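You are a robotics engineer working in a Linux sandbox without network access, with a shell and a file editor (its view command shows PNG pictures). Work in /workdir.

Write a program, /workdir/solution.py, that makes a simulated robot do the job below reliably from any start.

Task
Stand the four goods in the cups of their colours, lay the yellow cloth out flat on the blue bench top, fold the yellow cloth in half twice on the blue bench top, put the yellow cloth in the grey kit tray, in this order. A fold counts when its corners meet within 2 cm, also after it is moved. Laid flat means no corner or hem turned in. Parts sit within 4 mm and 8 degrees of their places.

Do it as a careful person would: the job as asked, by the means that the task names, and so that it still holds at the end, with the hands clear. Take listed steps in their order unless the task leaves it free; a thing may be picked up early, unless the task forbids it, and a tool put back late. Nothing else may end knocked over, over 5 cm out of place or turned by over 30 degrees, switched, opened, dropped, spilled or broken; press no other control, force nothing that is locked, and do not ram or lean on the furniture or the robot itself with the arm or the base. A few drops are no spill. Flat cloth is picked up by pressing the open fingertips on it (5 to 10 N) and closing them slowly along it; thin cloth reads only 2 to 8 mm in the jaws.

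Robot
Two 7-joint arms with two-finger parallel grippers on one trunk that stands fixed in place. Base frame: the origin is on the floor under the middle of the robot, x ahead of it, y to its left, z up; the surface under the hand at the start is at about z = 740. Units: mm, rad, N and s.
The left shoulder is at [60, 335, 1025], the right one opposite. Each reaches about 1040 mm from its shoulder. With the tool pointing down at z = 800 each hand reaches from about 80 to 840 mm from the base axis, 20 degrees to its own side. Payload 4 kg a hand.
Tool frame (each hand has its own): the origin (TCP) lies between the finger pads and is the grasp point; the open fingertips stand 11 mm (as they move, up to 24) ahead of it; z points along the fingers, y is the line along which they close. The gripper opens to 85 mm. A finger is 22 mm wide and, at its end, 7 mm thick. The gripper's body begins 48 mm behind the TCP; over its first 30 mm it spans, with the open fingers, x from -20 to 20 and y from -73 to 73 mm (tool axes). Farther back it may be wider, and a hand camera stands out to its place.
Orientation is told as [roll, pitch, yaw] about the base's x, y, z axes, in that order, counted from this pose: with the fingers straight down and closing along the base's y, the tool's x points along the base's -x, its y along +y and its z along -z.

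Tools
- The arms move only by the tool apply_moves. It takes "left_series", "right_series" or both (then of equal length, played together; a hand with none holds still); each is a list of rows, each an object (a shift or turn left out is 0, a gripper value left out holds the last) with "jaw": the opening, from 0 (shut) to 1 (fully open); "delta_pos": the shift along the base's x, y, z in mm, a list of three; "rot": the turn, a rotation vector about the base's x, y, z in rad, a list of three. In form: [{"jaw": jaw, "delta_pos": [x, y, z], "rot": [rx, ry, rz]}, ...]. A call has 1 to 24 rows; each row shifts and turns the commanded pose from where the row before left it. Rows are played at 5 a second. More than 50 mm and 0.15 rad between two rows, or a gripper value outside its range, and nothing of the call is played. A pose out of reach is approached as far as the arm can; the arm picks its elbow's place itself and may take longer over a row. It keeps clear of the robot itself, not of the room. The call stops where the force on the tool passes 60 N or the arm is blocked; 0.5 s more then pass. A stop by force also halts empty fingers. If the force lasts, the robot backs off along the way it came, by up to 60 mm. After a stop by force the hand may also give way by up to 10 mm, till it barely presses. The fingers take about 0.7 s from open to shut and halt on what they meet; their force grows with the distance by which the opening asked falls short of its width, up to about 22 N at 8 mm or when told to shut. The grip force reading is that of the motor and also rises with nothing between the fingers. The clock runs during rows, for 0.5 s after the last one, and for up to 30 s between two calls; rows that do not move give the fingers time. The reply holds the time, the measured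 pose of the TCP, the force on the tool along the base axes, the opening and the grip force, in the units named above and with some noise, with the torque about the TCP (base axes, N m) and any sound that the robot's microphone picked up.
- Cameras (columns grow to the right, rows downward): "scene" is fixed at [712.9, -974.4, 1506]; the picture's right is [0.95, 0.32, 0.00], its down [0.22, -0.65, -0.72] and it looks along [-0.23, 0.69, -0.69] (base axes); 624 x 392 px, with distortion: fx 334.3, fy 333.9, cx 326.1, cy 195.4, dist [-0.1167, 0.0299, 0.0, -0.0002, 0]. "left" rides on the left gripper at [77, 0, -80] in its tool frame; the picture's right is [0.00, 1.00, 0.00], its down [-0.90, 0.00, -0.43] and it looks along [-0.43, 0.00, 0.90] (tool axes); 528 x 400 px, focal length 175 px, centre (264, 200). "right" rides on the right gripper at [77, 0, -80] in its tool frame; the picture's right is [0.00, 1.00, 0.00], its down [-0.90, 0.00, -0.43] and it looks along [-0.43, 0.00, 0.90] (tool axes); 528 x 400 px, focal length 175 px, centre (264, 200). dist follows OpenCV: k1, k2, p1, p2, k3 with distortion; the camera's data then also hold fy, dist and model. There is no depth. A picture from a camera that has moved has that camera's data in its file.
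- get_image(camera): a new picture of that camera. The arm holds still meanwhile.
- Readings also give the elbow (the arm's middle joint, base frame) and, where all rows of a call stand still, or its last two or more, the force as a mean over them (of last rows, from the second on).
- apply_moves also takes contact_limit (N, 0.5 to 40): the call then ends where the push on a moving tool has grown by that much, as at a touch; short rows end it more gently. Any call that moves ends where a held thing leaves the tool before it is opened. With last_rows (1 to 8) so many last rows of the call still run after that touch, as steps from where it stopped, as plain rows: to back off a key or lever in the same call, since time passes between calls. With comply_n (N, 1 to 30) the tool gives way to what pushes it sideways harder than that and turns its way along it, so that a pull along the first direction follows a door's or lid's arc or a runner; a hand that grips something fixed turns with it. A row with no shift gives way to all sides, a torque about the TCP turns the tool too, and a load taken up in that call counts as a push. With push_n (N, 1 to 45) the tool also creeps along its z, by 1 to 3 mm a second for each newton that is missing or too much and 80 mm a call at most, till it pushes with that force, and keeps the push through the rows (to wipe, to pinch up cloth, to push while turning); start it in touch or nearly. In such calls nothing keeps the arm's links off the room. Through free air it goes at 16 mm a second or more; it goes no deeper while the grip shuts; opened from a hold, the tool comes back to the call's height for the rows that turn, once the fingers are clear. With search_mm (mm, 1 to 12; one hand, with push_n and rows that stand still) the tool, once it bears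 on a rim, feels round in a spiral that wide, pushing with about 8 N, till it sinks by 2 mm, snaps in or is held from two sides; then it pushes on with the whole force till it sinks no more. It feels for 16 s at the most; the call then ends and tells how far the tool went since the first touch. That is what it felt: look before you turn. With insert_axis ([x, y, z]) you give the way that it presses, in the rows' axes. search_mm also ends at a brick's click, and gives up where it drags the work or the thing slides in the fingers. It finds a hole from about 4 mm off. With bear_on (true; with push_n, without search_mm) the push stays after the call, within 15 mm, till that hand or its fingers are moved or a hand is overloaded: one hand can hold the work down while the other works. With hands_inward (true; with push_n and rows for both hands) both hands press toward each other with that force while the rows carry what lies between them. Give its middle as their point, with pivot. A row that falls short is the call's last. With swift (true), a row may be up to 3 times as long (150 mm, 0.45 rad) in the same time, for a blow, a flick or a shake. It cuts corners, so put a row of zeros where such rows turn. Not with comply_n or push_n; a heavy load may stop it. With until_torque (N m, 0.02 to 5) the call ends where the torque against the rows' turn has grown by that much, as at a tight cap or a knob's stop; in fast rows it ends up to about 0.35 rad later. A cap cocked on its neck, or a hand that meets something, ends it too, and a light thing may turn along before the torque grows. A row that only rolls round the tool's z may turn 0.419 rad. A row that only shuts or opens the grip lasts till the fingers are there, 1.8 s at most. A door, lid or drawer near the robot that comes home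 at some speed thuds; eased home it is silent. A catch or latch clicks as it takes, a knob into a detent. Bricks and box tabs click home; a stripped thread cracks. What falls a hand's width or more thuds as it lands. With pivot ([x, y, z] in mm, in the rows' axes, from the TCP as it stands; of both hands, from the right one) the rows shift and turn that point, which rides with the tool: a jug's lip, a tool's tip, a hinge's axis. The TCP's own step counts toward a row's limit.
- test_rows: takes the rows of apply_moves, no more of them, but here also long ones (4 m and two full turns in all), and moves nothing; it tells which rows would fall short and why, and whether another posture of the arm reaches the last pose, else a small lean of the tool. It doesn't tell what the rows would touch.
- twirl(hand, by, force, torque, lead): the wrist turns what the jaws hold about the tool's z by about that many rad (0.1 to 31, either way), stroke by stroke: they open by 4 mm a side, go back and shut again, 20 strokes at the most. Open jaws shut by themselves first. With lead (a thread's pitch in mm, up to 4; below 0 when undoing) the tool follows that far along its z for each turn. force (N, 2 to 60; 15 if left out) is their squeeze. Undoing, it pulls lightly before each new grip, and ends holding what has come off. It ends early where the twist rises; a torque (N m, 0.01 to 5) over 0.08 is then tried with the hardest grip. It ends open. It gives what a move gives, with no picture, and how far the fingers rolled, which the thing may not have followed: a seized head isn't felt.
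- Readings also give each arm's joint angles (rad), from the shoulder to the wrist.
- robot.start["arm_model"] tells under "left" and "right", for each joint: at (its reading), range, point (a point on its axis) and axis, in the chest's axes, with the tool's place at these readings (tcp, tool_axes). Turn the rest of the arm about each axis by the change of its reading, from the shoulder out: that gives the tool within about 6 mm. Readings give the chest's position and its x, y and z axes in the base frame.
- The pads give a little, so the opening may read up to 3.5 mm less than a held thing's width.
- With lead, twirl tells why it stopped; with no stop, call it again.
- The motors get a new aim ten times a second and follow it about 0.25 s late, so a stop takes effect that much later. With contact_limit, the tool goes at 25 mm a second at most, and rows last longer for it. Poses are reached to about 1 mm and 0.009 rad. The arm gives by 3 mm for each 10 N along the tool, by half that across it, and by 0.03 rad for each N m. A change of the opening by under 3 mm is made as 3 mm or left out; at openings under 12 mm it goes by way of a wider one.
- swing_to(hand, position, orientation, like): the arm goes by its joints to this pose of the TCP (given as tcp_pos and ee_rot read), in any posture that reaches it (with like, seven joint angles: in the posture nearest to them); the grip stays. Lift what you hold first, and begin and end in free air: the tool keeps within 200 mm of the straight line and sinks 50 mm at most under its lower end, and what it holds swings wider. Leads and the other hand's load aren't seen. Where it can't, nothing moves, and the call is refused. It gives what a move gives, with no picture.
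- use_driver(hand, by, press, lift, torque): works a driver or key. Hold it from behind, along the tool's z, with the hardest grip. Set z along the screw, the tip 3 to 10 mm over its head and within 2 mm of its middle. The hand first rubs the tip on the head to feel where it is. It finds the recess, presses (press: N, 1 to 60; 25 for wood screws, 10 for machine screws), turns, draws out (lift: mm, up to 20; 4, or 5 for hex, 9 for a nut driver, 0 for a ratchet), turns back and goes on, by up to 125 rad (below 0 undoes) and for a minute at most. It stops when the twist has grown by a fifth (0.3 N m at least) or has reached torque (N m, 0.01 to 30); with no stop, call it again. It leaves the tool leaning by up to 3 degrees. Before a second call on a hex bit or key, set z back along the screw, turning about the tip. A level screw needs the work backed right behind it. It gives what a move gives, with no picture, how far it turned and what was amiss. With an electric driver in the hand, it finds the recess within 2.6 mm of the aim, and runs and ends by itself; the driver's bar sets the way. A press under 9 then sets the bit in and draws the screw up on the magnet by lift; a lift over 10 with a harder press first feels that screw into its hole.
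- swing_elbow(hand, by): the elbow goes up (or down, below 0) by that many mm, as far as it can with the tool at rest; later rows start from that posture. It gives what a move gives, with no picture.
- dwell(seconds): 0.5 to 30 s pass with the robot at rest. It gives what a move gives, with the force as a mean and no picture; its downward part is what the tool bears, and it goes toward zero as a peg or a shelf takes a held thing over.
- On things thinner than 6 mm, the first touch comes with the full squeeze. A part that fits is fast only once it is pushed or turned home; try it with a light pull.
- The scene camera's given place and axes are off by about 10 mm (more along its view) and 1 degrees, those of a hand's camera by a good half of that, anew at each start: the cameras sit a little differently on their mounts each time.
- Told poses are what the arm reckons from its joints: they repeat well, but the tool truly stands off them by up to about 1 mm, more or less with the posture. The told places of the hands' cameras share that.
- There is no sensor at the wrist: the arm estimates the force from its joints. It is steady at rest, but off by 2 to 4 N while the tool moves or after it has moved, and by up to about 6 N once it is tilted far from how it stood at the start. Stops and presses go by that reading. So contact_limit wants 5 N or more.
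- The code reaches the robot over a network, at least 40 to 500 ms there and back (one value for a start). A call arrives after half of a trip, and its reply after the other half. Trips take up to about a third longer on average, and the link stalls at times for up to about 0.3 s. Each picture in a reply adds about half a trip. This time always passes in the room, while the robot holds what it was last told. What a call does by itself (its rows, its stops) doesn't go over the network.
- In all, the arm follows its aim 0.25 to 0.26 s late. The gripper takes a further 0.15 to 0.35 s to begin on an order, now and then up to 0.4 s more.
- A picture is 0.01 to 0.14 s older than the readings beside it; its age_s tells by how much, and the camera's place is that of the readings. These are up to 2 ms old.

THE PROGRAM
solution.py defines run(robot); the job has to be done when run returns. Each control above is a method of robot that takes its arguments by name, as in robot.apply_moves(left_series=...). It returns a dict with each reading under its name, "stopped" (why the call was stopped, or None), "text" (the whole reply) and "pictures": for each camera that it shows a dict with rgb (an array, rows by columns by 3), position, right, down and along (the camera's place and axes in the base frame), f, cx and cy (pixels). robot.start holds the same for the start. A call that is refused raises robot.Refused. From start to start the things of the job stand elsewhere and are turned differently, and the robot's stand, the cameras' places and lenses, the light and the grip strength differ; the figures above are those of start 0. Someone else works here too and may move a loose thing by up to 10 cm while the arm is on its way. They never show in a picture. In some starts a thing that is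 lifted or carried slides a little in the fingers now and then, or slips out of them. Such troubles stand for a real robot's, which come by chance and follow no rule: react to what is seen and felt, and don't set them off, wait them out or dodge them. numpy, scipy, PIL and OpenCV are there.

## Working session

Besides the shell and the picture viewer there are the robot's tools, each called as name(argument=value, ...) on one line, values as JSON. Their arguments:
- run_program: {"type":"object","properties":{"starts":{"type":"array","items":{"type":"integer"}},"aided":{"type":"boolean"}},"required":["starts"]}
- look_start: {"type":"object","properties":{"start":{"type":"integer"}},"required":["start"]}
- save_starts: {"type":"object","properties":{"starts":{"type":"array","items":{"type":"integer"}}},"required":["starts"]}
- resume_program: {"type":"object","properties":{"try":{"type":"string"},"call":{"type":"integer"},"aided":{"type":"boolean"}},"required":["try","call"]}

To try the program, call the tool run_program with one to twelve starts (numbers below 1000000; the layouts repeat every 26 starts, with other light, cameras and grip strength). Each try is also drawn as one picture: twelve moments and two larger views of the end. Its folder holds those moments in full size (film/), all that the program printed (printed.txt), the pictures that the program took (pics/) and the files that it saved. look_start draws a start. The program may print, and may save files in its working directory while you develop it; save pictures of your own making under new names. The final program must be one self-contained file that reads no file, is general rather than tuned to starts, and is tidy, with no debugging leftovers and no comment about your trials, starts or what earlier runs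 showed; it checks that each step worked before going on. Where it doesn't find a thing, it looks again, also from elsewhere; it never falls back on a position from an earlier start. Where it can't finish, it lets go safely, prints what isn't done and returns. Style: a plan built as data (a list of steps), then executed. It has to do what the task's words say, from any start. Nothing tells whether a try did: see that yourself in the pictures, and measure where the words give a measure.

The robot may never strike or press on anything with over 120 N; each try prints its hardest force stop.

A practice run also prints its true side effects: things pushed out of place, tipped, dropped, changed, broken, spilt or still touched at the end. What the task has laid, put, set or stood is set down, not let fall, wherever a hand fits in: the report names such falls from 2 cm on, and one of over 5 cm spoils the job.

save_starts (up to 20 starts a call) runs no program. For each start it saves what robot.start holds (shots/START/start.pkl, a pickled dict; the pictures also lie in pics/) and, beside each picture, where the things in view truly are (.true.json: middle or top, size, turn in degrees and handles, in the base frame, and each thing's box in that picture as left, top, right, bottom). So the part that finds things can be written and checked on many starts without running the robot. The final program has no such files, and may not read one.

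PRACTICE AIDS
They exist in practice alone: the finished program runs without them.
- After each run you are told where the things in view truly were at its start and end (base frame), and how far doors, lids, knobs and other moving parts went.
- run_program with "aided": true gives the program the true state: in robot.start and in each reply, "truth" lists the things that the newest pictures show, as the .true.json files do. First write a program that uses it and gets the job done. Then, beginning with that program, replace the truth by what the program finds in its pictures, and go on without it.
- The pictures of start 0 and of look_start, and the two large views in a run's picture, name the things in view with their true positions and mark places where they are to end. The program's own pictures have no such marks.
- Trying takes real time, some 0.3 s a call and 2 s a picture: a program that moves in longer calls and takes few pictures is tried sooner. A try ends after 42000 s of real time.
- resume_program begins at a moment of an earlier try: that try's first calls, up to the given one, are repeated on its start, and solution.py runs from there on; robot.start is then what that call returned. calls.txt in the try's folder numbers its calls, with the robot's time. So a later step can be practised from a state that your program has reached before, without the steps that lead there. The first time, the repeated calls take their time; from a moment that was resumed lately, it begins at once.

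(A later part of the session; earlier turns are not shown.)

```bash
cd /workdir && cat src/30_views.py src/40_scene.py
```

```text
# ---------------------------------------------------------------- pictures

BENCH_COLOUR = np.array([88.0, 116.0, 142.0])
# Hue (degrees), half width of the hue band, least saturation.
HUES = {"red": (1, 12, 0.42), "orange": (24, 10, 0.45), "yellow": (52, 16, 0.3), "teal": (180, 15, 0.5),
        "blue": (210, 12, 0.24), "purple": (263, 24, 0.38)}


def sample(image, pixels):
    """Bilinear values of a picture or mask at (column, row) positions."""
    where = [pixels[..., 1], pixels[..., 0]]
    if image.ndim == 3:
        return np.stack([sample(image[..., k], pixels) for k in range(image.shape[2])], -1)
    return map_coordinates(image, where, order=1, mode="nearest", output=np.float32)


def disc(radius):
    return cv2.getStructuringElement(cv2.MORPH_ELLIPSE, (2 * radius + 1, 2 * radius + 1))


class Camera:
    """A hand's camera: its told mount, its colour balance and the correction found by calibration
    (shift and turn in its own axes, and the relative error of the focal length)."""

    def __init__(self, picture, tcp):
        self.mount = np.array([picture[k] for k in ("right", "down", "along")]) @ (picture["position"] - tcp)
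        self.fix = np.zeros(7)
        self.gain = np.ones(3, np.float32)

    def balance(self, picture):
        """Scale the colours so that the bench top gets its usual blue."""
        hsv = cv2.cvtColor(picture["rgb"].astype(np.float32) / 255, cv2.COLOR_RGB2HSV)
        bluish = (np.abs(hsv[..., 0] - 210) < 18) & (hsv[..., 1] > 0.17) & (hsv[..., 2] > 0.25)
        if bluish.sum() > 2000:
            bluish &= hsv[..., 1] > 0.75 * np.percentile(hsv[..., 1][bluish], 90)
            self.gain = (BENCH_COLOUR / np.median(picture["rgb"][bluish], 0)).astype(np.float32)


class View:
    """One picture of a hand's camera with the pose it was taken from."""

    def __init__(self, hand, camera, picture, tcp):
        self.hand, self.camera, self.tcp = hand, camera, np.array(tcp, float)
        self.told_axes = np.array([picture[k] for k in ("right", "down", "along")], float)
        self.told_focal, self.centre = picture["f"], np.array([picture["cx"], picture["cy"]], float)
        rgb = picture["rgb"]
        if np.any(picture.get("dist", 0)):
            lens = np.array([[picture["f"], 0, picture["cx"]], [0, picture["fy"], picture["cy"]], [0, 0, 1]])
            square = lens.copy()
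            square[1, 1] = picture["f"]
            rgb = cv2.undistort(rgb, lens, np.asarray(picture["dist"], float), None, square)
        self.rgb = rgb.astype(np.float32) * camera.gain / 255
        self.size = np.array(rgb.shape[1::-1])
        self._masks = {}

    def frame(self, fix=None):
        fix = self.camera.fix if fix is None else fix
        return (self.tcp + (self.camera.mount + fix[:3]) @ self.told_axes,
                turn(-fix[3:6]) @ self.told_axes, self.told_focal * (1 + fix[6]))

    @property
    def eye(self):
        return self.frame()[0]

    def project(self, points, fix=None):
        eye, axes, focal = self.frame(fix)
        local = (points - eye) @ axes.T
        return local[..., :2] / np.maximum(local[..., 2:], 1.0) * focal + self.centre

    def on_level(self, pixels, z, fix=None):
        """Where the rays through pixels meet the level z."""
        eye, axes, focal = self.frame(fix)
        rays = at((np.asarray(pixels, float) - self.centre) / focal, 1.0) @ axes
        return eye[:2] + rays[..., :2] * ((z - eye[2]) / np.minimum(rays[..., 2], -0.02))[..., None]

    def inside(self, pixels, border=2):
        return np.all((pixels >= border) & (pixels <= self.size - 1 - border), -1)

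    @cached_property
    def hsv(self):
        return cv2.cvtColor(cv2.GaussianBlur(self.rgb, (0, 0), 0.7), cv2.COLOR_RGB2HSV)

    def mask(self, colour):
        if colour not in self._masks:
            hue, width, least = HUES[colour]
            h, s, v = cv2.split(self.hsv)
            self._masks[colour] = ((np.abs((h - hue + 180) % 360 - 180) < width) & (s > least)
                                   & (v > (0.2 if colour == "blue" else 0.12))).astype(np.uint8)
        return self._masks[colour]

    @cached_property
    def backdrop(self):
        """Mask of greys that are neither as dark as the fingers nor as light as a label."""
        _, s, v = cv2.split(self.hsv)
        return ((s < 0.3) & (v > 0.14) & (v < 0.5)).astype(np.uint8)

    def fill(self, points, grow=0):
        """Mask of the convex hull of points in space."""
        image = np.zeros(self.size[::-1], np.uint8)
        pixels = np.clip(self.project(points.reshape(-1, 3)), -4000, 4000)
        cv2.fillConvexPoly(image, cv2.convexHull(np.round(pixels * 8).astype(np.int32)), 1, shift=3)
        return cv2.dilate(image, disc(grow)) if grow else image

    def outline(self, mask):
        """Points on the border of a mask, moved to where the colour is half way between both sides,
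        and their outward normals."""
        contours = cv2.findContours(mask, cv2.RETR_EXTERNAL, cv2.CHAIN_APPROX_NONE)[0]
        points = np.concatenate([c[:, 0] for c in contours if len(c) > 8] + [np.zeros((0, 2))]).astype(float)
        points = points[self.inside(points, 5)]
        soft = cv2.GaussianBlur(mask.astype(np.float32), (0, 0), 1.5)
        normals = -np.stack([sample(cv2.Sobel(soft, cv2.CV_32F, *k), points) for k in ((1, 0), (0, 1))], 1)
        normals /= np.linalg.norm(normals, axis=1, keepdims=True) + 1e-6
        steps = np.linspace(-2.5, 3.5, 13)
        colours = sample(self.rgb, points[:, None] + steps[:, None] * normals[:, None])
        colours -= colours.mean(2, keepdims=True)
        contrast = colours[:, :2].mean(1) - colours[:, -2:].mean(1)
        share = np.einsum("nsk,nk->ns", colours - colours[:, -2:].mean(1, keepdims=True), contrast)
        share = np.clip(share / ((contrast ** 2).sum(1, keepdims=True) + 1e-6), 0, 1)
        return points + normals * (steps[0] - 0.25 + 0.5 * share.sum(1))[:, None], normals


def circle(count):
    angles = np.arange(count) * 2 * np.pi / count
    return np.stack([np.cos(angles), np.sin(angles)], 1)
# ---------------------------------------------------------------- bench, tray and calibration

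TRAY_HALF = np.array([143.0, 108.0])     # along and across the tray
TRAY_FLOOR_Z, TRAY_RIM_Z, CUP_RIM_Z = BENCH_Z + 4, BENCH_Z + 30, BENCH_Z + 24
CUP_ROW, CLOTH_BAY = 106.0, -36.0        # along the tray, from its middle
# Place across the tray and radius of the middle of the rim.
CUPS = {"purple": (-81.1, 16.7), "red": (-24.1, 23.7), "orange": (28.9, 14.7), "teal": (78.9, 19.75)}


class Tray(namedtuple("Tray", "x y yaw")):
    def point(self, ahead, left):
        return np.array([self.x, self.y]) + ahead * along(self.yaw) + left * across(along(self.yaw))

    def local(self, points):
        return (np.asarray(points)[..., :2] - [self.x, self.y]) @ np.array([along(self.yaw), across(along(self.yaw))]).T

    def distance(self, points):
        """Level distance to the tray's outer wall, below 0 inside it."""
        over = np.abs(self.local(points)) - TRAY_HALF
        return np.linalg.norm(np.maximum(over, 0), axis=-1) + np.minimum(over.max(-1), 0)

    def cup(self, colour):
        return self.point(CUP_ROW, CUPS[colour][0])


class Bench(namedtuple("Bench", "near far right left")):
    def margins(self, points):
        """Distances to the four edges, above 0 on the bench."""
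        x, y = np.asarray(points)[..., 0], np.asarray(points)[..., 1]
        return np.stack([x - self.near, self.far - x, y - self.right, self.left - y], -1)


def spot_cups(view):
    """Search a whole picture for the row of cups. Returns the rough tray and the pixel of each cup seen."""
    cell, half = 2.0, 230
    origin = view.eye[:2] - cell * half
    grid = origin + cell * np.stack(np.meshgrid(*[np.arange(2 * half)] * 2), -1)
    pixels = view.project(at(grid, CUP_RIM_Z)).astype(np.float32)
    peaks = {}
    for colour, (_, radius) in CUPS.items():
        top = cv2.remap(view.mask(colour) * view.hsv[..., 2] ** 2, pixels, None, cv2.INTER_LINEAR)
        distance = cell * np.hypot(*np.mgrid[-15:16, -15:16])
        rim, hole = np.exp(-0.5 * ((distance - radius) / 2.0) ** 2), distance < 0.6 * radius
        match = cv2.filter2D(top, -1, (rim / rim.sum() - 0.7 * hole / hole.sum()).astype(np.float32))
        rows, columns = np.nonzero((match == cv2.dilate(match, disc(6))) & (match > 0.015))
        order = np.argsort(-match[rows, columns])[:5]
        peaks[colour] = [(grid[r, c], match[r, c]) for r, c in zip(rows[order], columns[order])]
    best, best_score = None, 0.0
    for first, second in itertools.combinations(CUPS, 2):
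        for (a, _), (b, _) in itertools.product(peaks[first], peaks[second]):
            step = (b - a) / (CUPS[second][0] - CUPS[first][0])
            if abs(norm(step) - 1) > 0.13:
                continue
            seen = {colour: (place, match) for colour in CUPS for place, match in peaks[colour]
                    if norm(a + step * (CUPS[colour][0] - CUPS[first][0]) - place) < 7}
            score = sum(np.sqrt(match) for _, match in seen.values())
            if len(seen) >= 3 and score > best_score:
                ahead = -across(unit(step))
                middle = a - step * CUPS[first][0] - CUP_ROW * ahead
                best_score = score
                best = Tray(*middle, heading(ahead)), {c: view.project(at(p, CUP_RIM_Z)) for c, (p, _) in seen.items()}
    return best


def rim_points(view, tray, reach, hidden=0):
    """Pixels on the bright rims of the cups within reach of where they are expected, as (colour, pixels)."""
    steps = np.linspace(-reach, reach, 41)
    found = []
    for colour, (_, radius) in CUPS.items():
        pixels = view.project(at(tray.cup(colour) + circle(48)[:, None] * (radius + steps)[:, None], CUP_RIM_Z))
        bright = sample(view.rgb.max(2), pixels)
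        coloured = sample(view.mask(colour) & (hidden == 0), pixels) > 0.5
        points = []
        for ray, values, ours in zip(pixels, bright, coloured):
            peak = np.argmax(values * ours)
            dim = np.flatnonzero(values < 0.75 * values[peak])
            if ours[peak] and values[peak] > 0.3 and view.inside(ray).all() and len(dim) and dim[0] < peak < dim[-1]:
                span = slice(dim[dim < peak][-1], dim[dim > peak][0])
                points.append(np.average(ray[span], 0, np.maximum(values[span] - 0.75 * values[peak], 0)))
        if len(points) >= 8:
            found.append((colour, np.array(points)))
    return found


def rim_errors(view, tray, rims, fix=None):
    errors = [np.linalg.norm(view.on_level(pixels, CUP_RIM_Z, fix) - tray.cup(colour), axis=1) - CUPS[colour][1]
              for colour, pixels in rims]
    return np.concatenate(errors + [np.zeros(0)])


def refit_tray(view, tray, hidden=0):
    """The tray as a calibrated picture shows it near the given place, or None if its cups are not there.
    The mask hidden covers what stands in front of the cups."""
    fitted = tray
    for reach in (7.0, 4.5):
        rims = rim_points(view, fitted, reach, hidden)
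        prior = np.array(fitted)
        fitted = Tray(*least_squares(lambda p: np.r_[rim_errors(view, Tray(*p), rims), (p - prior) * [0.1, 0.1, 20]], prior,
                                     loss="cauchy", f_scale=0.4, x_scale=[1, 1, 0.01], max_nfev=15).x)
    # A short piece of rim is too little for a new fit, but can confirm the old one.
    for candidate, tolerance, least in ((fitted, 0.9, 22), (tray, 1.6, 12)):
        good = np.abs(rim_errors(view, candidate, rims)) < tolerance
        if good.sum() >= least and good.mean() > 0.6:
            return candidate
    return None


def match_tray(view, tray):
    """Search a picture for the outline of the tray, which has been shifted from the given place."""
    cell, half = 3.0, 125
    offsets = cell * np.stack(np.meshgrid(*[np.arange(-half, half + 1)] * 2), -1)
    pixels = view.project(at(offsets + tray[:2], TRAY_RIM_Z - 4)).astype(np.float32)
    blue, grey = (cv2.remap(mask.astype(np.float32), pixels, None, cv2.INTER_LINEAR)
                  for mask in (view.mask("blue"), view.backdrop))
    best = (0.0, tray)
    for yaw in tray.yaw + np.arange(-0.8, 0.81, 0.025):
        distance = Tray(0.0, 0.0, yaw).distance(offsets[55:-55, 55:-55])
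        outside, inside = (distance > 0) & (distance < 18), (distance < 0) & (distance > -18)
        band = (outside / outside.sum() - inside / inside.sum()).astype(np.float32)
        score = cv2.filter2D(blue - 0.5 * grey, -1, band, borderType=cv2.BORDER_CONSTANT)[75:-75, 75:-75]
        peak = np.unravel_index(score.argmax(), score.shape)
        best = max(best, (score.max(), Tray(*(tray[:2] + offsets[75:-75, 75:-75][peak]), yaw)))
    return best[1] if best[0] > 0.35 else None


def bench_edge_points(view):
    """Pixels on the outer edges of the blue top."""
    blue = cv2.morphologyEx(view.mask("blue"), cv2.MORPH_OPEN, disc(2))
    count, labels, stats, _ = cv2.connectedComponentsWithStats(blue)
    large = np.flatnonzero(stats[1:, cv2.CC_STAT_AREA] > 1500) + 1
    if not len(large):
        return np.zeros((0, 2))
    blue = np.isin(labels, large).astype(np.uint8)
    hull = np.zeros_like(blue)
    cv2.fillConvexPoly(hull, cv2.convexHull(cv2.findNonZero(blue)), 1)
    points, normals = view.outline(blue)
    beyond = points + 4 * normals
    keep = (sample(hull, beyond) < 0.1) & (sample(view.hsv[..., 2], beyond) > 0.27)
    keep &= sample(view.hsv[..., 1], beyond) < 0.4
    return points[keep][::3]


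def rough_bench(views):
    points = np.concatenate([view.on_level(bench_edge_points(view), BENCH_Z) for view in views])
    if len(points) < 30:
        raise Trouble("the bench top was not found")
    low, high = np.percentile(points, [2, 98], axis=0)
    return Bench(low[0], high[0], low[1], high[1])


def calibrate(views, cameras):
    """Fit both cameras' corrections, the bench and the tray to pictures from several poses."""
    bench = rough_bench(views)
    edges = [bench_edge_points(view) for view in views]
    spotted = [spot_cups(view) if view.hand == "right" else None for view in views]
    if not any(spotted):
        raise Trouble("the cups were not found")
    tray = [found[0] for found in spotted if found][-1]
    # Pictures from before a shift of the tray say nothing about its present place.
    spotted = [found if found and norm(found[0].cup("red") - tray.cup("red")) < 30 else None for found in spotted]
    spread = np.array([8, 8, 15, 0.015, 0.015, 0.015, 0.004])
    params = np.r_[cameras["left"].fix, cameras["right"].fix, bench, tray]

    def errors(p, rims):
        fixes, tray = {"left": p[:7], "right": p[7:14]}, Tray(*p[18:])
        parts = [p[:7] / spread, p[7:14] / spread]
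        for view, edge, side, found, rim in zip(views, edges, sides, spotted, rims):
            fix = fixes[view.hand]
            points = view.on_level(edge, BENCH_Z, fix)
            pixel = np.linalg.norm(at(points, BENCH_Z) - view.tcp, axis=1) / 130 + 0.6
            parts.append(0.5 * Bench(*p[14:18]).margins(points)[np.arange(len(edge)), side] / pixel)
            if rim is not None:
                parts.append(rim_errors(view, tray, rim, fix))
            elif found:
                parts += [view.on_level(pixel, CUP_RIM_Z, fix) - tray.cup(c) for c, pixel in found[1].items()]
        return np.concatenate(parts)

    for scale, reach in ((6.0, None), (1.5, None), (0.5, 6.0), (0.3, 4.5)):
        sides = [np.abs(bench.margins(view.on_level(edge, BENCH_Z))).argmin(1) for view, edge in zip(views, edges)]
        rims = [rim_points(view, tray, reach) if reach and found else None for view, found in zip(views, spotted)]
        fit = least_squares(errors, params, args=(rims,), loss="cauchy", f_scale=scale, max_nfev=12,
                            x_scale=np.r_[spread, spread, [5] * 6, 0.02])
        params = fit.x
        cameras["left"].fix, cameras["right"].fix = params[:7], params[7:14]
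        bench, tray = Bench(*params[14:18]), Tray(*params[18:])
    return bench, tray, float(np.mean(np.abs(fit.fun) < 1.0))
```

```bash
cd /workdir && cat src/50_job.py src/70_cloth_seen.py
```

```text
# ---------------------------------------------------------------- what the robot knows, and looking around

def hand_boxes(opening):
    """The hand as boxes in tool axes: their middles and half sizes."""
    tip, half = fingertip(opening), opening / 2
    spans = [((-20, 20), (-max(half + 31, 58), max(half + 31, 58)), (-78, -48)),    # body
             ((-42, 42), (-62, 62), (-105, -78)),
             ((-62, 46), (-46, 46), (-330, -105)),                                # wrist
             ((35, 108), (-16, 16), (-112, -62)),                                 # camera
             ((35, 95), (-48, 48), (-180, -120))]
    for s in (-1, 1):
        spans += [((-11, 11), sorted((s * half, s * (half + 9))), (tip - 22, tip)),
                  ((-13, 13), sorted((s * half, s * (half + 17))), (tip - 42, tip - 22)),
                  ((-20, 20), sorted((s * half, s * (half + 31))), (-48, tip - 42))]
    spans = np.array(spans, float)
    return spans.mean(2), (spans[..., 1] - spans[..., 0]) / 2


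def hand_corners(pose):
    middles, halves = hand_boxes(pose.jaw)
    signs = np.array(list(itertools.product((-1, 1), repeat=3)))
    return pose.pos + (middles[:, None] + halves[:, None] * signs).reshape(-1, 3) @ pose.rot.T


def hand_gap(pose, points, boxes=slice(None)):
    """The least distance from the hand to any of the points."""
    if not len(points):
        return 99.0
    middles, halves = hand_boxes(pose.jaw)
    over = np.abs(((points - pose.pos) @ pose.rot)[:, None] - middles[boxes]) - halves[boxes]
    return float((np.linalg.norm(np.maximum(over, 0), axis=2) + np.minimum(over.max(2), 0)).min())


TRAVEL_Z = BENCH_Z + 135  # fingertips at this height pass over every good


def above(pose, z=TRAVEL_Z):
    """The pose raised until the lowest part of the hand is at z."""
    return pose._replace(pos=pose.pos + UP * (z - hand_corners(pose)[:, 2].min()))


class Job:
    """The robot together with all that it has found out."""

    def __init__(self, robot):
        self.robot, self.arms = robot, Arms(robot)
        self.cameras, self.views = {}, []
        for hand in HANDS:
            picture = robot.start["pictures"][hand]
            self.cameras[hand] = Camera(picture, self.arms.pos(hand))
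            self.cameras[hand].balance(picture)
            self.views.append(View(hand, self.cameras[hand], picture, self.arms.pos(hand)))
        self.bench = self.tray = None
        self.goods, self.seated, self.lost = {}, set(), set()
        self.heap = np.zeros((0, 3))
        self.cloth = self.crease = None      # the cloth's outline, and the side of it that is its last fold
        self.cloth_place = np.array([500.0, 200.0])

    def look(self, hand):
        picture = self.robot.get_image(camera=hand)["pictures"][hand]
        self.views = self.views[-15:] + [View(hand, self.cameras[hand], picture, self.arms.pos(hand))]
        return self.views[-1]

    def pose(self, hand):
        return Pose(self.arms.pos(hand), self.arms.rot(hand), self.arms.opening(hand))

    def go(self, *legs, **options):
        """Move, and treat any stop as trouble."""
        stopped = self.arms.move(*legs, **options)
        if stopped:
            raise Trouble(stopped)

    def rise(self, hand):
        """A leg straight up to where the hand passes over all goods, if it is not there yet."""
        here = self.pose(hand)
        return {hand: Pose(at(here.pos, max(here.pos[2], above(here).pos[2])))}

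    def travel(self, hand, goal):
        """Legs that take the empty hand over everything to a pose above the goods."""
        start = self.rise(hand)[hand].pos
        path = self.arms.trace([{hand: Pose(start)}, {hand: goal}])[hand]
        lowest = min(hand_corners(pose._replace(jaw=goal.jaw))[:, 2].min() for pose in path if pose.pos[2] > start[2] - 1 or pose.jaw is not None)
        extra = UP * max(0.0, TRAVEL_Z - 5 - lowest)
        return [{hand: Pose(start + extra)}, {hand: goal._replace(pos=goal.pos + extra)}, {hand: goal}]

    def shift(self, goals):
        """Take both hands over the goods to their goals: together, or one after the other if that keeps the arms apart."""
        def gap(legs):
            path = self.arms.trace(legs)
            return min(15.0, *(arm_gap(dict(zip(HANDS, poses))) for poses in zip(path["left"][1:], path["right"][1:])))

        rise = {**self.rise("left"), **self.rise("right")}
        orders = [[goals]] + [[{hand: goals[hand]} for hand in order] for order in itertools.permutations(HANDS)]
        self.go(*max(([rise] + legs for legs in orders), key=gap), {})

    def look_from(self, hand, pose):
        self.go(*self.travel(hand, pose), {})
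        return self.look(hand)

    def wall_gap(self, pose):
        """The least distance from the hand to the walls behind and left of the bench."""
        return float(self.bench.margins(hand_corners(pose))[:, [1, 3]].min())

    def obstacles(self, without=None):
        """Points on the tray and on the goods."""
        ahead, left = (np.linspace(-half, half, int(half / 4)) for half in TRAY_HALF)
        rim = [self.tray.point(u, v) for u in ahead for v in left[[0, -1]]]
        rim += [self.tray.point(u, v) for u in (ahead[0], CUP_ROW - 35, ahead[-1]) for v in left]
        cups = [self.tray.cup(colour) + (radius + 2) * circle(16) for colour, (_, radius) in CUPS.items()]
        goods = [placing.cloud() for colour, placing in self.goods.items() if colour != without]
        return np.concatenate([at(rim, TRAY_RIM_Z), at(np.concatenate(cups), CUP_RIM_Z)] + goods)

    def resting(self, hand):
        """A pose high up at the hand's own side, out of the other hand's way."""
        y = min(self.bench.left - 190, 340.0) if hand == "left" else -400.0
        return Pose(np.array([400.0, y, 1080.0]), tool(SIDE[hand] * 1.2), JAW_MAX)


def viewpoint(hand, xy, z, yaw, pitch=0.0):
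    """A pose from which the hand's camera has xy well in view, drawn in until the arm reaches it."""
    rot = tool(yaw, pitch)
    pos = at(xy, z) + at(along(yaw), 0.0) * (77 - (z + 80 - BENCH_Z) * np.tan(0.36 - pitch))
    for _ in range(60):
        if ease(hand, pos, rot) > 0:
            break
        outward = unit(at(pos - SHOULDER[hand], 0.0))
        pos = pos + 10 * outward * (1 if norm((pos - SHOULDER[hand])[:2]) < 450 else -1)
    return Pose(pos, rot, JAW_MAX)


def facing(hand, xy, twist):
    """The yaw that points away from the hand's shoulder toward xy, twisted the way that its wrist turns."""
    return heading(xy - SHOULDER[hand][:2]) + SIDE[hand] * twist


def bench_tour(job, height=1020.0):
    """Pictures from above that together cover the bench."""
    bench = job.bench
    for hand, y in (("right", bench.right + 250), ("right", bench.right + 500), ("left", bench.left - 280)):
        for x in (bench.near + 180, bench.far - 150):
            xy = np.array([x, y])
            other = HANDS[hand == "left"]
            job.go({hand: Pose(at(job.arms.pos(hand), max(job.arms.pos(hand)[2], TRAVEL_Z + 40)))},
                   {hand: viewpoint(hand, xy, height, facing(hand, xy, 0.5)), other: job.resting(other)}, {})
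            yield job.look(hand)


def trace_heap(views, bench):
    """Points that are yellow in every picture that shows them."""
    grid = np.stack(np.meshgrid(np.arange(bench.near, bench.far, 12.0), np.arange(bench.right, bench.left, 12.0),
                                BENCH_Z + np.array([8.0, 30, 50, 70])), -1).reshape(-1, 3)
    yellow, bare = np.zeros(len(grid)), np.zeros(len(grid))
    for view in views:
        pixels = view.project(grid)
        yellow += view.inside(pixels) * sample(view.mask("yellow"), pixels)
        bare += view.inside(pixels) * sample(view.mask("blue"), pixels)
    return grid[(yellow > 1.5) & (bare < 0.5)]


def get_bearings(job):
    """Look at the cups and the bench's edges from several poses, and calibrate both cameras on them."""
    job.bench = rough_bench(job.views)
    job.arms.side_wall = job.bench.left
    found = next(filter(None, map(spot_cups, itertools.chain(job.views[-1:], bench_tour(job)))), None)
    if not found:
        raise Trouble("the tray's cups were not found")
    job.tray = found[0]
    for _ in range(3):
        cups = job.tray.point(CUP_ROW, 0)
        end = np.array([(job.bench.near + job.bench.far) / 2 - 60, job.bench.left - 230])
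        views = []
        for z, twist, pitch in ((1000, 0.25, 0.0), (880, 0.25, 0.25), (880, 1.6, 0.1), (880, 3.1, 0.1)):
            left = Pose(at([np.clip(end[0], 420, 600), min(end[1], 330)], z + 15), tool(twist + 0.4 * (twist < 3), 0.0), JAW_MAX)
            job.go({"right": viewpoint("right", cups, z, facing("right", cups, twist), pitch), "left": left}, {})
            views += [job.look(hand) for hand in HANDS]
        job.bench, job.tray, agreement = calibrate(views, job.cameras)
        if agreement > 0.85:
            job.arms.side_wall = job.bench.left
            job.heap = trace_heap(views, job.bench)
            if len(job.heap):
                job.cloth_place = job.heap[:, :2].mean(0)
            return
    raise Trouble("the cameras could not be calibrated")
# ---------------------------------------------------------------- the cloth's outline

CLOTH = 315.0    # side of the square cloth
SPACING = 2.0    # between the points of an outline


def cross(a, b):
    return a[..., 0] * b[..., 1] - a[..., 1] * b[..., 0]


class Outline:
    """The cloth's silhouette on a level surface, as evenly spaced points that run anticlockwise."""

    def __init__(self, points):
        points = gaussian_filter1d(points, 0.8, axis=0, mode="wrap")
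        area = cross(points, np.roll(points, -1, 0)).sum() / 2
        loop = np.r_[points, points[:1]][::int(np.sign(area))]
        run = np.r_[0, np.cumsum(np.linalg.norm(np.diff(loop, axis=0), axis=1))]
        self.points = np.stack([np.interp(np.arange(0, run[-1], SPACING), run, loop[:, k]) for k in (0, 1)], 1)
        self.area = abs(float(area))
        moments = cv2.moments(self.points.astype(np.float32))
        self.middle = np.array([moments["m10"], moments["m01"]]) / moments["m00"]

    @property
    def spread(self):
        """The share of the cloth's full area that it covers."""
        return self.area / CLOTH ** 2

    def angles(self, arm):
        """The inner angle at every point, between the points that far before and after it."""
        steps = int(arm / SPACING)
        before, after = (np.roll(self.points, shift, 0) - self.points for shift in (steps, -steps))
        return np.arctan2(cross(after, before), (after * before).sum(1)) % (2 * np.pi)

    @cached_property
    def corners(self):
        """Indices of the points where the outline bends sharply outward."""
        angles = (self.angles(10.0) + self.angles(24.0) + self.angles(44.0)) / 3
        return np.flatnonzero((angles == minimum_filter1d(angles, 17, mode="wrap")) & (angles < 2.5))

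    def between(self, first, last):
        """The points from one index on to another."""
        return self.points[(first + np.arange((last - first) % len(self.points) + 1)) % len(self.points)]

    def depth(self, xy):
        """How far a point lies inside the outline."""
        return cv2.pointPolygonTest(self.points.astype(np.float32), tuple(map(float, xy)), True)

    @cached_property
    def frame(self):
        """The four corners, anticlockwise, of the quadrilateral whose sides fit the outline best."""
        corners = cv2.boxPoints(cv2.minAreaRect(self.points.astype(np.float32))).astype(float)
        corners = corners[::int(np.sign(cross(corners[1] - corners[0], corners[2] - corners[1])))]
        for _ in range(3):
            sides = np.roll(corners, -1, 0) - corners
            offsets = self.points[:, None] - corners
            nearest = np.abs(cross(sides, offsets) / np.linalg.norm(sides, axis=1)).argmin(1)
            shares = (offsets * sides).sum(2) / (sides ** 2).sum(1)
            lines = []
            for k in range(4):
                points = self.points[(nearest == k) & (np.abs(shares[:, k] - 0.5) < 0.42)]
                points = points if len(points) > 5 else corners[[k, (k + 1) % 4]]
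                lines.append(cv2.fitLine(points.astype(np.float32), cv2.DIST_L1, 0, 0.01, 0.01).reshape(2, 2))
            if any(abs(cross(lines[k - 1][0], lines[k][0])) < 0.5 for k in range(4)):
                break
            corners = np.array([p + u * cross(q - p, v) / cross(u, v)
                                for (u, p), (v, q) in zip(lines[-1:] + lines, lines)], float)
        return corners

    @property
    def sides(self):
        return np.linalg.norm(np.roll(self.frame, -1, 0) - self.frame, axis=1)

    @property
    def corner_gaps(self):
        """How far the outline stays from each corner of its frame."""
        return np.linalg.norm(self.points[:, None] - self.frame, axis=2).min(0)

    @property
    def raggedness(self):
        """The greatest distance from the outline to its frame."""
        frame = self.frame.astype(np.float32)
        return max(abs(cv2.pointPolygonTest(frame, tuple(point), True)) for point in self.points)


def trace_cloth(view, level=BENCH_Z + 2):
    """The outline of the largest yellow patch in a picture (or None), and whether all of it shows."""
    count, labels, stats, _ = cv2.connectedComponentsWithStats(cv2.morphologyEx(view.mask("yellow"), cv2.MORPH_CLOSE, disc(1)))
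    if count < 2 or stats[1:, cv2.CC_STAT_AREA].max() < 300:
        return None, False
    patch = (labels == 1 + stats[1:, cv2.CC_STAT_AREA].argmax()).astype(np.uint8)
    pixels, normals = view.outline(patch)
    if len(pixels) < 30:
        return None, False
    beyond = pixels + 4 * normals
    fingers = (sample(view.hsv[..., 1], beyond) < 0.2) & (beyond[:, 1] > 0.55 * view.size[1])
    whole = view.inside(cv2.findNonZero(patch)[:, 0], 5).all() and fingers.sum() < 4
    return Outline(view.on_level(pixels, level)), bool(whole)
```

```bash
cd /workdir && cat src/72_cloth_hands.py src/73_smooth.py
```

```text
# ---------------------------------------------------------------- handling the cloth

# The fingers close across the yaw, from the opening, while the hand shifts by the level vector draw.
Grip = namedtuple("Grip", "xy yaw opening draw", defaults=(np.zeros(2),))
# A straight pull that lays hanging cloth down; the heading points from the right hand to the left one.
Lay = namedtuple("Lay", "end direction heading travel")

PARKED = {"left": Pose(np.array([470.0, 360.0, 950.0]), tool(np.pi), JAW_MAX),
          "right": Pose(np.array([460.0, -450.0, 950.0]), tool(-2.6), JAW_MAX)}


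def reaching(hand, tip, yaw, jaw=0.0, splay=np.zeros(2), level=False):
    """The pose with the fingertips at tip, leant from or toward the shoulder as far as the arm requires;
    if level, only in the way that keeps both fingertips at one height."""
    outward = unit((tip - SHOULDER[hand])[:2])
    if posture(hand, tip, FINGERS_DOWN).span < 450:
        outward = -outward
    if level:
        outward = along(yaw) * np.copysign(1.0, along(yaw) @ outward)
    poses = []
    for lean in np.arange(0.0, 0.6 if level else 1.2, 0.04):
        rot = tool(yaw, 0.0, splay + lean * outward)
        pose = Pose(tip - rot[:, 2] * fingertip(jaw), rot, jaw)
        arm = posture(hand, pose.pos, rot)
        slack = min(714 - arm.span, arm.span - 290, 200 * (1.88 - arm.bend), 200 * (arm.bend - 0.33))
        if slack > 0:
            return pose
        poses.append((slack - 20 * lean, pose))
    return max(poses, key=lambda option: option[0])[1]


def slant(pose):
    return float(np.arccos(np.clip(-pose.rot[2, 2], -1, 1)))


def overhead(xy, distance):
    """A pose from which the left hand's camera sees what lies round xy, clear of its own fingers."""
    for lean in np.arange(0.0, 0.7, 0.05):
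        rot = tool(np.pi, 0.0, lean * unit(xy - SHOULDER["left"][:2]))
        pose = Pose(at(xy, BENCH_Z) - rot @ np.array([77 - 0.1 * distance, 0, distance - 80]), rot, JAW_MAX)
        if ease("left", pose.pos, rot) > 0:
            break
    return pose


def see_cloth(job, xy):
    """The whole outline of the cloth, which is expected round xy."""
    bench = job.bench
    places = [np.array([(bench.near + bench.far) / 2 - 60, y]) for y in (bench.left - 300, bench.left - 550, bench.left - 750)]
    outline = None
    for distance in (420, 460, 500, 500, 500, 500):
        xy = np.clip(xy, [300, -200], [720, bench.left - 200])
        job.shift({"left": overhead(xy, distance), "right": PARKED["right"]})
        outline, whole = trace_cloth(job.look("left"))
        if whole:
            return outline
        if not outline and not places:
            break
        xy = outline.middle if outline else places.pop(0)
    if not outline:
        raise Trouble("the cloth was not found")
    return outline


def cloth_room(job, points):
    """How far points lie inside the part of the bench where the hands can work on the cloth."""
    cups = np.array([job.tray.cup(colour) for colour in CUPS])
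    to_cups = np.linalg.norm(points[..., None, :] - cups, axis=-1).min(-1)
    return np.min([(job.bench.margins(points) - [20, 60, 12, 130]).min(-1), job.tray.distance(points) - 40, to_cups - 95], 0)


def clearance(job, poses):
    """How far the hands in these poses stay from the tray, the goods and the walls, less a margin."""
    points = job.obstacles()
    return min(min(hand_gap(pose, points[np.linalg.norm(points - pose.pos, axis=1) < 220]), job.wall_gap(pose) - 10) - 8
               for pose in poses)


def plan_lays(job, angles, span, width, travels, signs=(1, -1), wish=None):
    """Lays with these headings that have room on the bench, those that are easiest to reach first. The function
    wish adds costs for the places where they might end."""
    bench = job.bench
    ends = np.stack(np.meshgrid(np.arange(max(bench.near, 255), bench.far, 10.0), np.arange(-200, 420, 10.0)), -1).reshape(-1, 2)
    border = np.array([(a, b) for a in np.linspace(0, 1, 6) for b in np.linspace(-0.5, 0.5, 5) if a in (0, 1) or abs(b) == 0.5])
    options = []
    for angle, sign, travel in itertools.product(angles, signs, travels):
        line, direction = along(angle), sign * across(along(angle))
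        # The cloth's lower edge first touches the bench some way after the start.
        swept = ends[:, None] + (15 - border[:, :1] * (0.9 * travel + 15)) * direction + border[:, 1:] * width * line
        cost = 4 * np.maximum(-cloth_room(job, swept).min(1), 0) + 0.6 * (max(travels) - travel) + 100 * abs(angle - angles[0])
        for hand, (back, most) in itertools.product(HANDS, ((0, 690), (0.8 * travel, 760), (travel, 820))):
            tips = ends - back * direction + SIDE[hand] * span / 2 * line
            distance = np.linalg.norm(tips - SHOULDER[hand][:2], axis=1)
            cost += (0.5 * np.maximum(distance - most, 0) + 0.03 * distance) * (1 if span else 0.3)
            cost += 0.5 * np.maximum(400 - distance, 0) + 2 * np.maximum(260 - tips[:, 0], 0)
            cost += 2 * np.maximum(105 - bench.margins(tips)[:, 1], 0)
        if wish:
            cost += wish(ends, direction)
        options.append((cost.min(), Lay(ends[cost.argmin()], direction, angle, travel)))
    return [lay for _, lay in sorted(options, key=lambda option: option[0])]


class Hold:
    """Grips for one hand or both, and the poses in which the hands carry the cloth by them."""

    def __init__(self, grips, splay=0.0):
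        self.grips, self.splay, self.slack = grips, splay, 0.0
        tips = {hand: grip.xy + grip.draw for hand, grip in grips.items()}
        line = tips["left"] - tips["right"] if len(grips) == 2 else np.zeros(2)
        self.middle, self.span = np.mean(list(tips.values()), 0), norm(line)
        self.heading = np.pi / 2 + wrap(heading(line) - np.pi / 2)

    def poses(self, middle, height, angle, jaw=0.0, wider=0.0, level=False):
        return {hand: reaching(hand, at(middle + SIDE[hand] * (self.span + self.slack + wider) / 2 * along(angle), BENCH_Z + height),
                               grip.yaw + angle - self.heading, jaw, -SIDE[hand] * self.splay * along(angle), level)
                for hand, grip in self.grips.items()}

    def open_poses(self, height):
        return {hand: reaching(hand, at(grip.xy, BENCH_Z + height), grip.yaw, grip.opening,
                               -SIDE[hand] * self.splay * along(self.heading), level=True)
                for hand, grip in self.grips.items()}

    def comfort(self, job, lay):
        """How well the arms can take these grips and make the lay with them; below 0 they cannot."""
        start = lay.end - lay.travel * lay.direction
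        stages = [self.open_poses(5), self.poses((self.middle + start) / 2, 150, (self.heading + lay.heading) / 2),
                  self.poses(start, 200, lay.heading), self.poses(lay.end, 10, lay.heading)]
        comforts = [ease(hand, pose.pos, pose.rot) for poses in (stages[0], stages[-1]) for hand, pose in poses.items()]
        comforts += [2 * arm_gap(poses) for poses in stages + [self.poses(self.middle, 60, self.heading), hovering(stages[0])] if len(poses) == 2]
        comforts += [3 * clearance(job, poses.values()) for poses in (stages[0], stages[2], stages[3])]
        comforts += [roll_room(hand, [poses[hand] for poses in stages]) for hand in self.grips]
        return min(comforts) + 0.02 * np.minimum(comforts, 150).mean()


def best_hold(job, grips, lays_for, splay=0.0):
    """Share two grips out to the hands, or give one to the left, and turn each hand the way that suits it best.
    Returns the hold, the first of its lays that the arms can make, and their comfort."""
    options = []
    for order in itertools.permutations(grips):
        hold = Hold(dict(zip(HANDS, order)), splay)
        if abs(hold.heading - np.pi / 2) > 1.9:
            continue
        turned = [Hold({hand: grip._replace(yaw=grip.yaw + flip) for hand, grip, flip in zip(HANDS, order, flips)}, splay)
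                  for flips in itertools.product((0, np.pi), repeat=len(grips))]
        for lay in lays_for(hold)[:6]:
            options.append(max(((each, lay, each.comfort(job, lay)) for each in turned), key=lambda option: option[2]))
            if options[-1][2] > 0:
                break
    return max(options, key=lambda option: option[2])


def holding(job):
    return [hand for hand in HANDS if 0.7 < job.arms.opening(hand) < 18]


def hovering(poses):
    """The poses raised over the goods, with the hands a little farther apart."""
    return {hand: pose._replace(pos=pose.pos + [0, 30 * SIDE[hand] * (len(poses) - 1), 145]) for hand, pose in poses.items()}


def approach(job, poses):
    """Bring the hands from above to just over these poses, and park a hand that has none."""
    job.shift({**PARKED, **hovering(poses)})
    job.go({hand: pose._replace(pos=pose.pos + 40 * UP) for hand, pose in poses.items()},
           {**{hand: pose._replace(pos=pose.pos + 11 * np.sin(slant(pose)) * UP) for hand, pose in poses.items()}, "step": 15})


def pinch(job, hold, floor=0.0):
    """Press the open fingertips on the cloth and close them along it. Returns whether all grips took;
    if not, the hands let go."""
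    arms, grips = job.arms, hold.grips
    approach(job, hold.open_poses(floor + 5))
    rows = int(np.ceil(max(grip.opening for grip in grips.values()) / 13))
    shares = np.r_[np.linspace(0, 1, rows + 1), 1, 1]
    if arms.move(*({hand: Pose(arms.pos(hand) + share * at(grip.draw, 0.0), None, (1 - share) * grip.opening)
                    for hand, grip in grips.items()} for share in shares), push_n=7.0):
        arms.move({**{hand: Pose(jaw=0.0) for hand in grips}, "rows": 4}, push_n=7.0)
    debug("pinched", [arms.opening(hand) for hand in grips], [round(arms.tip(hand)[2]) for hand in grips])
    if set(holding(job)) == set(grips):
        return True
    open_hands(job, {hand: -at(grip.draw, 0.0)[:2] for hand, grip in grips.items()}, 50.0)
    return False


def hang_and_lay(job, hold, lay, length, last_height):
    """Lift the cloth, of which this length hangs down, and pull it along the lay while lowering it, at first
    so gently that the bench draws its lower edge back."""
    def leg(back, height, step=25, **options):
        return {**hold.poses(lay.end - back * lay.direction, height, lay.heading, **options), "step": step}

    start = lay.end - lay.travel * lay.direction
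    legs = [{**hold.poses(hold.middle, 50, hold.heading, wider=-hold.slack, level=True), "step": 25}]
    for share in np.linspace(0, 1, 5)[1:]:
        legs.append({**hold.poses(hold.middle + share ** 2 * (start - hold.middle), 50 + (length - 35) * min(1.5 * share, 1),
                                  hold.heading + share * (lay.heading - hold.heading), wider=(share - 1) * hold.slack), "step": 40})
    job.go(*legs, {"rows": 4})
    debug_look(job, hold, "hanging")
    knee = 0.7 * length
    back = min(1.15 * knee, 0.62 * lay.travel)
    job.go(leg(back, knee), leg((back + 25) / 2, knee / 2 + 14), leg(25, last_height + 14, level=True), leg(0, last_height, 15, level=True))
    if set(holding(job)) != set(hold.grips):
        raise Trouble("the cloth slipped out of the fingers")


def open_hands(job, shifts, opening):
    """Open the fingers while the hands shift by their level vectors, and lift them off."""
    here = {hand: job.arms.pos(hand) for hand in shifts}
    legs = [{hand: Pose(here[hand] + share * at(shift, 0.0), None, share * opening) for hand, shift in shifts.items()}
            for share in (1 / 3, 2 / 3, 1, 1)]
    job.go(*legs, {**{hand: Pose(here[hand] + at(1.3 * shift, 70.0)) for hand, shift in shifts.items()}, "step": 24})


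def free_hands(job):
    """Set down whatever cloth the hands still hold, where the bench is clear, and open them."""
    hands = holding(job)
    empty = [hand for hand in HANDS if hand not in hands]
    if empty:
        job.arms.move({hand: Pose(jaw=45.0) for hand in empty}, {}, {hand: job.rise(hand)[hand] for hand in empty},
                      {hand: PARKED[hand] for hand in empty})
    if hands:
        hold = Hold({hand: Grip(job.arms.tip(hand)[:2], yaw_of(job.arms.rot(hand)), 0.0) for hand in hands}, 0.15)
        lay = plan_lays(job, [np.pi / 2], 200, 300, [250], [1])[0]
        height = job.arms.tip(hands[0])[2] - BENCH_Z
        if height > 70:
            job.arms.move(hold.poses(hold.middle, height, hold.heading), hold.poses(lay.end - 200 * lay.direction, height, hold.heading),
                          {**hold.poses(lay.end, 20, hold.heading), "step": 30})
        open_hands(job, {hand: np.zeros(2) for hand in hands}, 45.0)
# ---------------------------------------------------------------- smoothing the cloth with the fingertips

def stroke_poses(hand, way, yaw):
    """Poses of one orientation with the shut fingertips just above the places along a way."""
    rot = max((reaching(hand, at(xy, BENCH_Z), yaw) for xy in way), key=slant).rot
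    return [Pose(at(xy, BENCH_Z + 5) - rot[:, 2] * fingertip(0.0), rot, 0.0) for xy in way]


def plan_stroke(job, ways):
    """Share two ways out to the hands and turn each hand as suits it best. Returns the comfort and the poses."""
    options = []
    for order in itertools.permutations(ways):
        choices = {}
        for hand, way in zip(HANDS, order):
            turns = []
            for twist in np.arange(8) * np.pi / 4:
                poses = stroke_poses(hand, way, heading(way[-1] - way[0]) + twist)
                comfort = min(30.0, 3 * clearance(job, poses), *(ease(hand, pose.pos, pose.rot) for pose in poses))
                turns.append((comfort - 6 * abs(np.cos(twist)) - 25 * slant(poses[0]) - 100 * (comfort < 0), poses))
            choices[hand] = sorted(turns, key=lambda option: -option[0])[:3]
        for (first, left), (second, right) in itertools.product(*choices.values()):
            pairs = [dict(zip(HANDS, poses)) for poses in zip(left, right)]
            gap = min(map(arm_gap, pairs + [hovering(pairs[0]), hovering(pairs[-1])]))
            options.append((first + second + min(gap, 20) - 100 * (gap < 0), {"left": left, "right": right}))
    return max(options, key=lambda option: option[0])


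def corner_spot(outline, k, depth):
    """The place nearest to the frame's corner k that lies this deep inside the outline."""
    corner = outline.frame[k % 4]
    grid = corner + np.stack(np.meshgrid(*[np.arange(-120.0, 121, 3)] * 2), -1).reshape(-1, 2)
    for xy in grid[np.argsort(np.linalg.norm(grid - corner, axis=1))]:
        if outline.depth(xy) >= depth:
            return xy
    return outline.middle


def plan_tow(job, outline, k):
    """Poses for both hands that draw the cloth away by the corners of side k, or None if there is no room for it."""
    first, second = (corner_spot(outline, k + j, 15.0) for j in (0, 1))
    edge = unit(second - first)
    outward = -across(edge)
    wider = np.clip((CLOTH - 35 - norm(second - first)) / 2, 0, 10) * edge
    for distance in (90.0, 65.0, 40.0):
        if cloth_room(job, outline.frame[[k, (k + 1) % 4]] + distance * outward).min() > -12:
            comfort, poses = plan_stroke(job, [[xy, xy + distance / 2 * outward + side * wider, xy + distance * outward + side * wider]
                                               for xy, side in ((first, -1), (second, 1))])
            if comfort > -50:
                return poses
    return None


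def tow(job, poses):
    """Press the shut fingertips on two corners and draw the cloth along, which straightens all that trails."""
    arms = job.arms
    debug_stroke(poses)
    approach(job, {hand: path[0] for hand, path in poses.items()})
    job.go({**{hand: Pose() for hand in HANDS}, "rows": 3}, push_n=4.5)
    shifts = {hand: arms.pos(hand) - path[0].pos for hand, path in poses.items()}
    job.go(*({**{hand: Pose(path[k].pos + shifts[hand]) for hand, path in poses.items()}, "step": 12} for k in (1, 2)), push_n=4.5)
    job.go({**{hand: Pose(arms.pos(hand) + 40 * UP) for hand in HANDS}, "step": 20},
           hovering({hand: path[-1] for hand, path in poses.items()}))
    job.cloth_place = job.cloth.middle + (poses["left"][-1].pos - poses["left"][0].pos)[:2]
```

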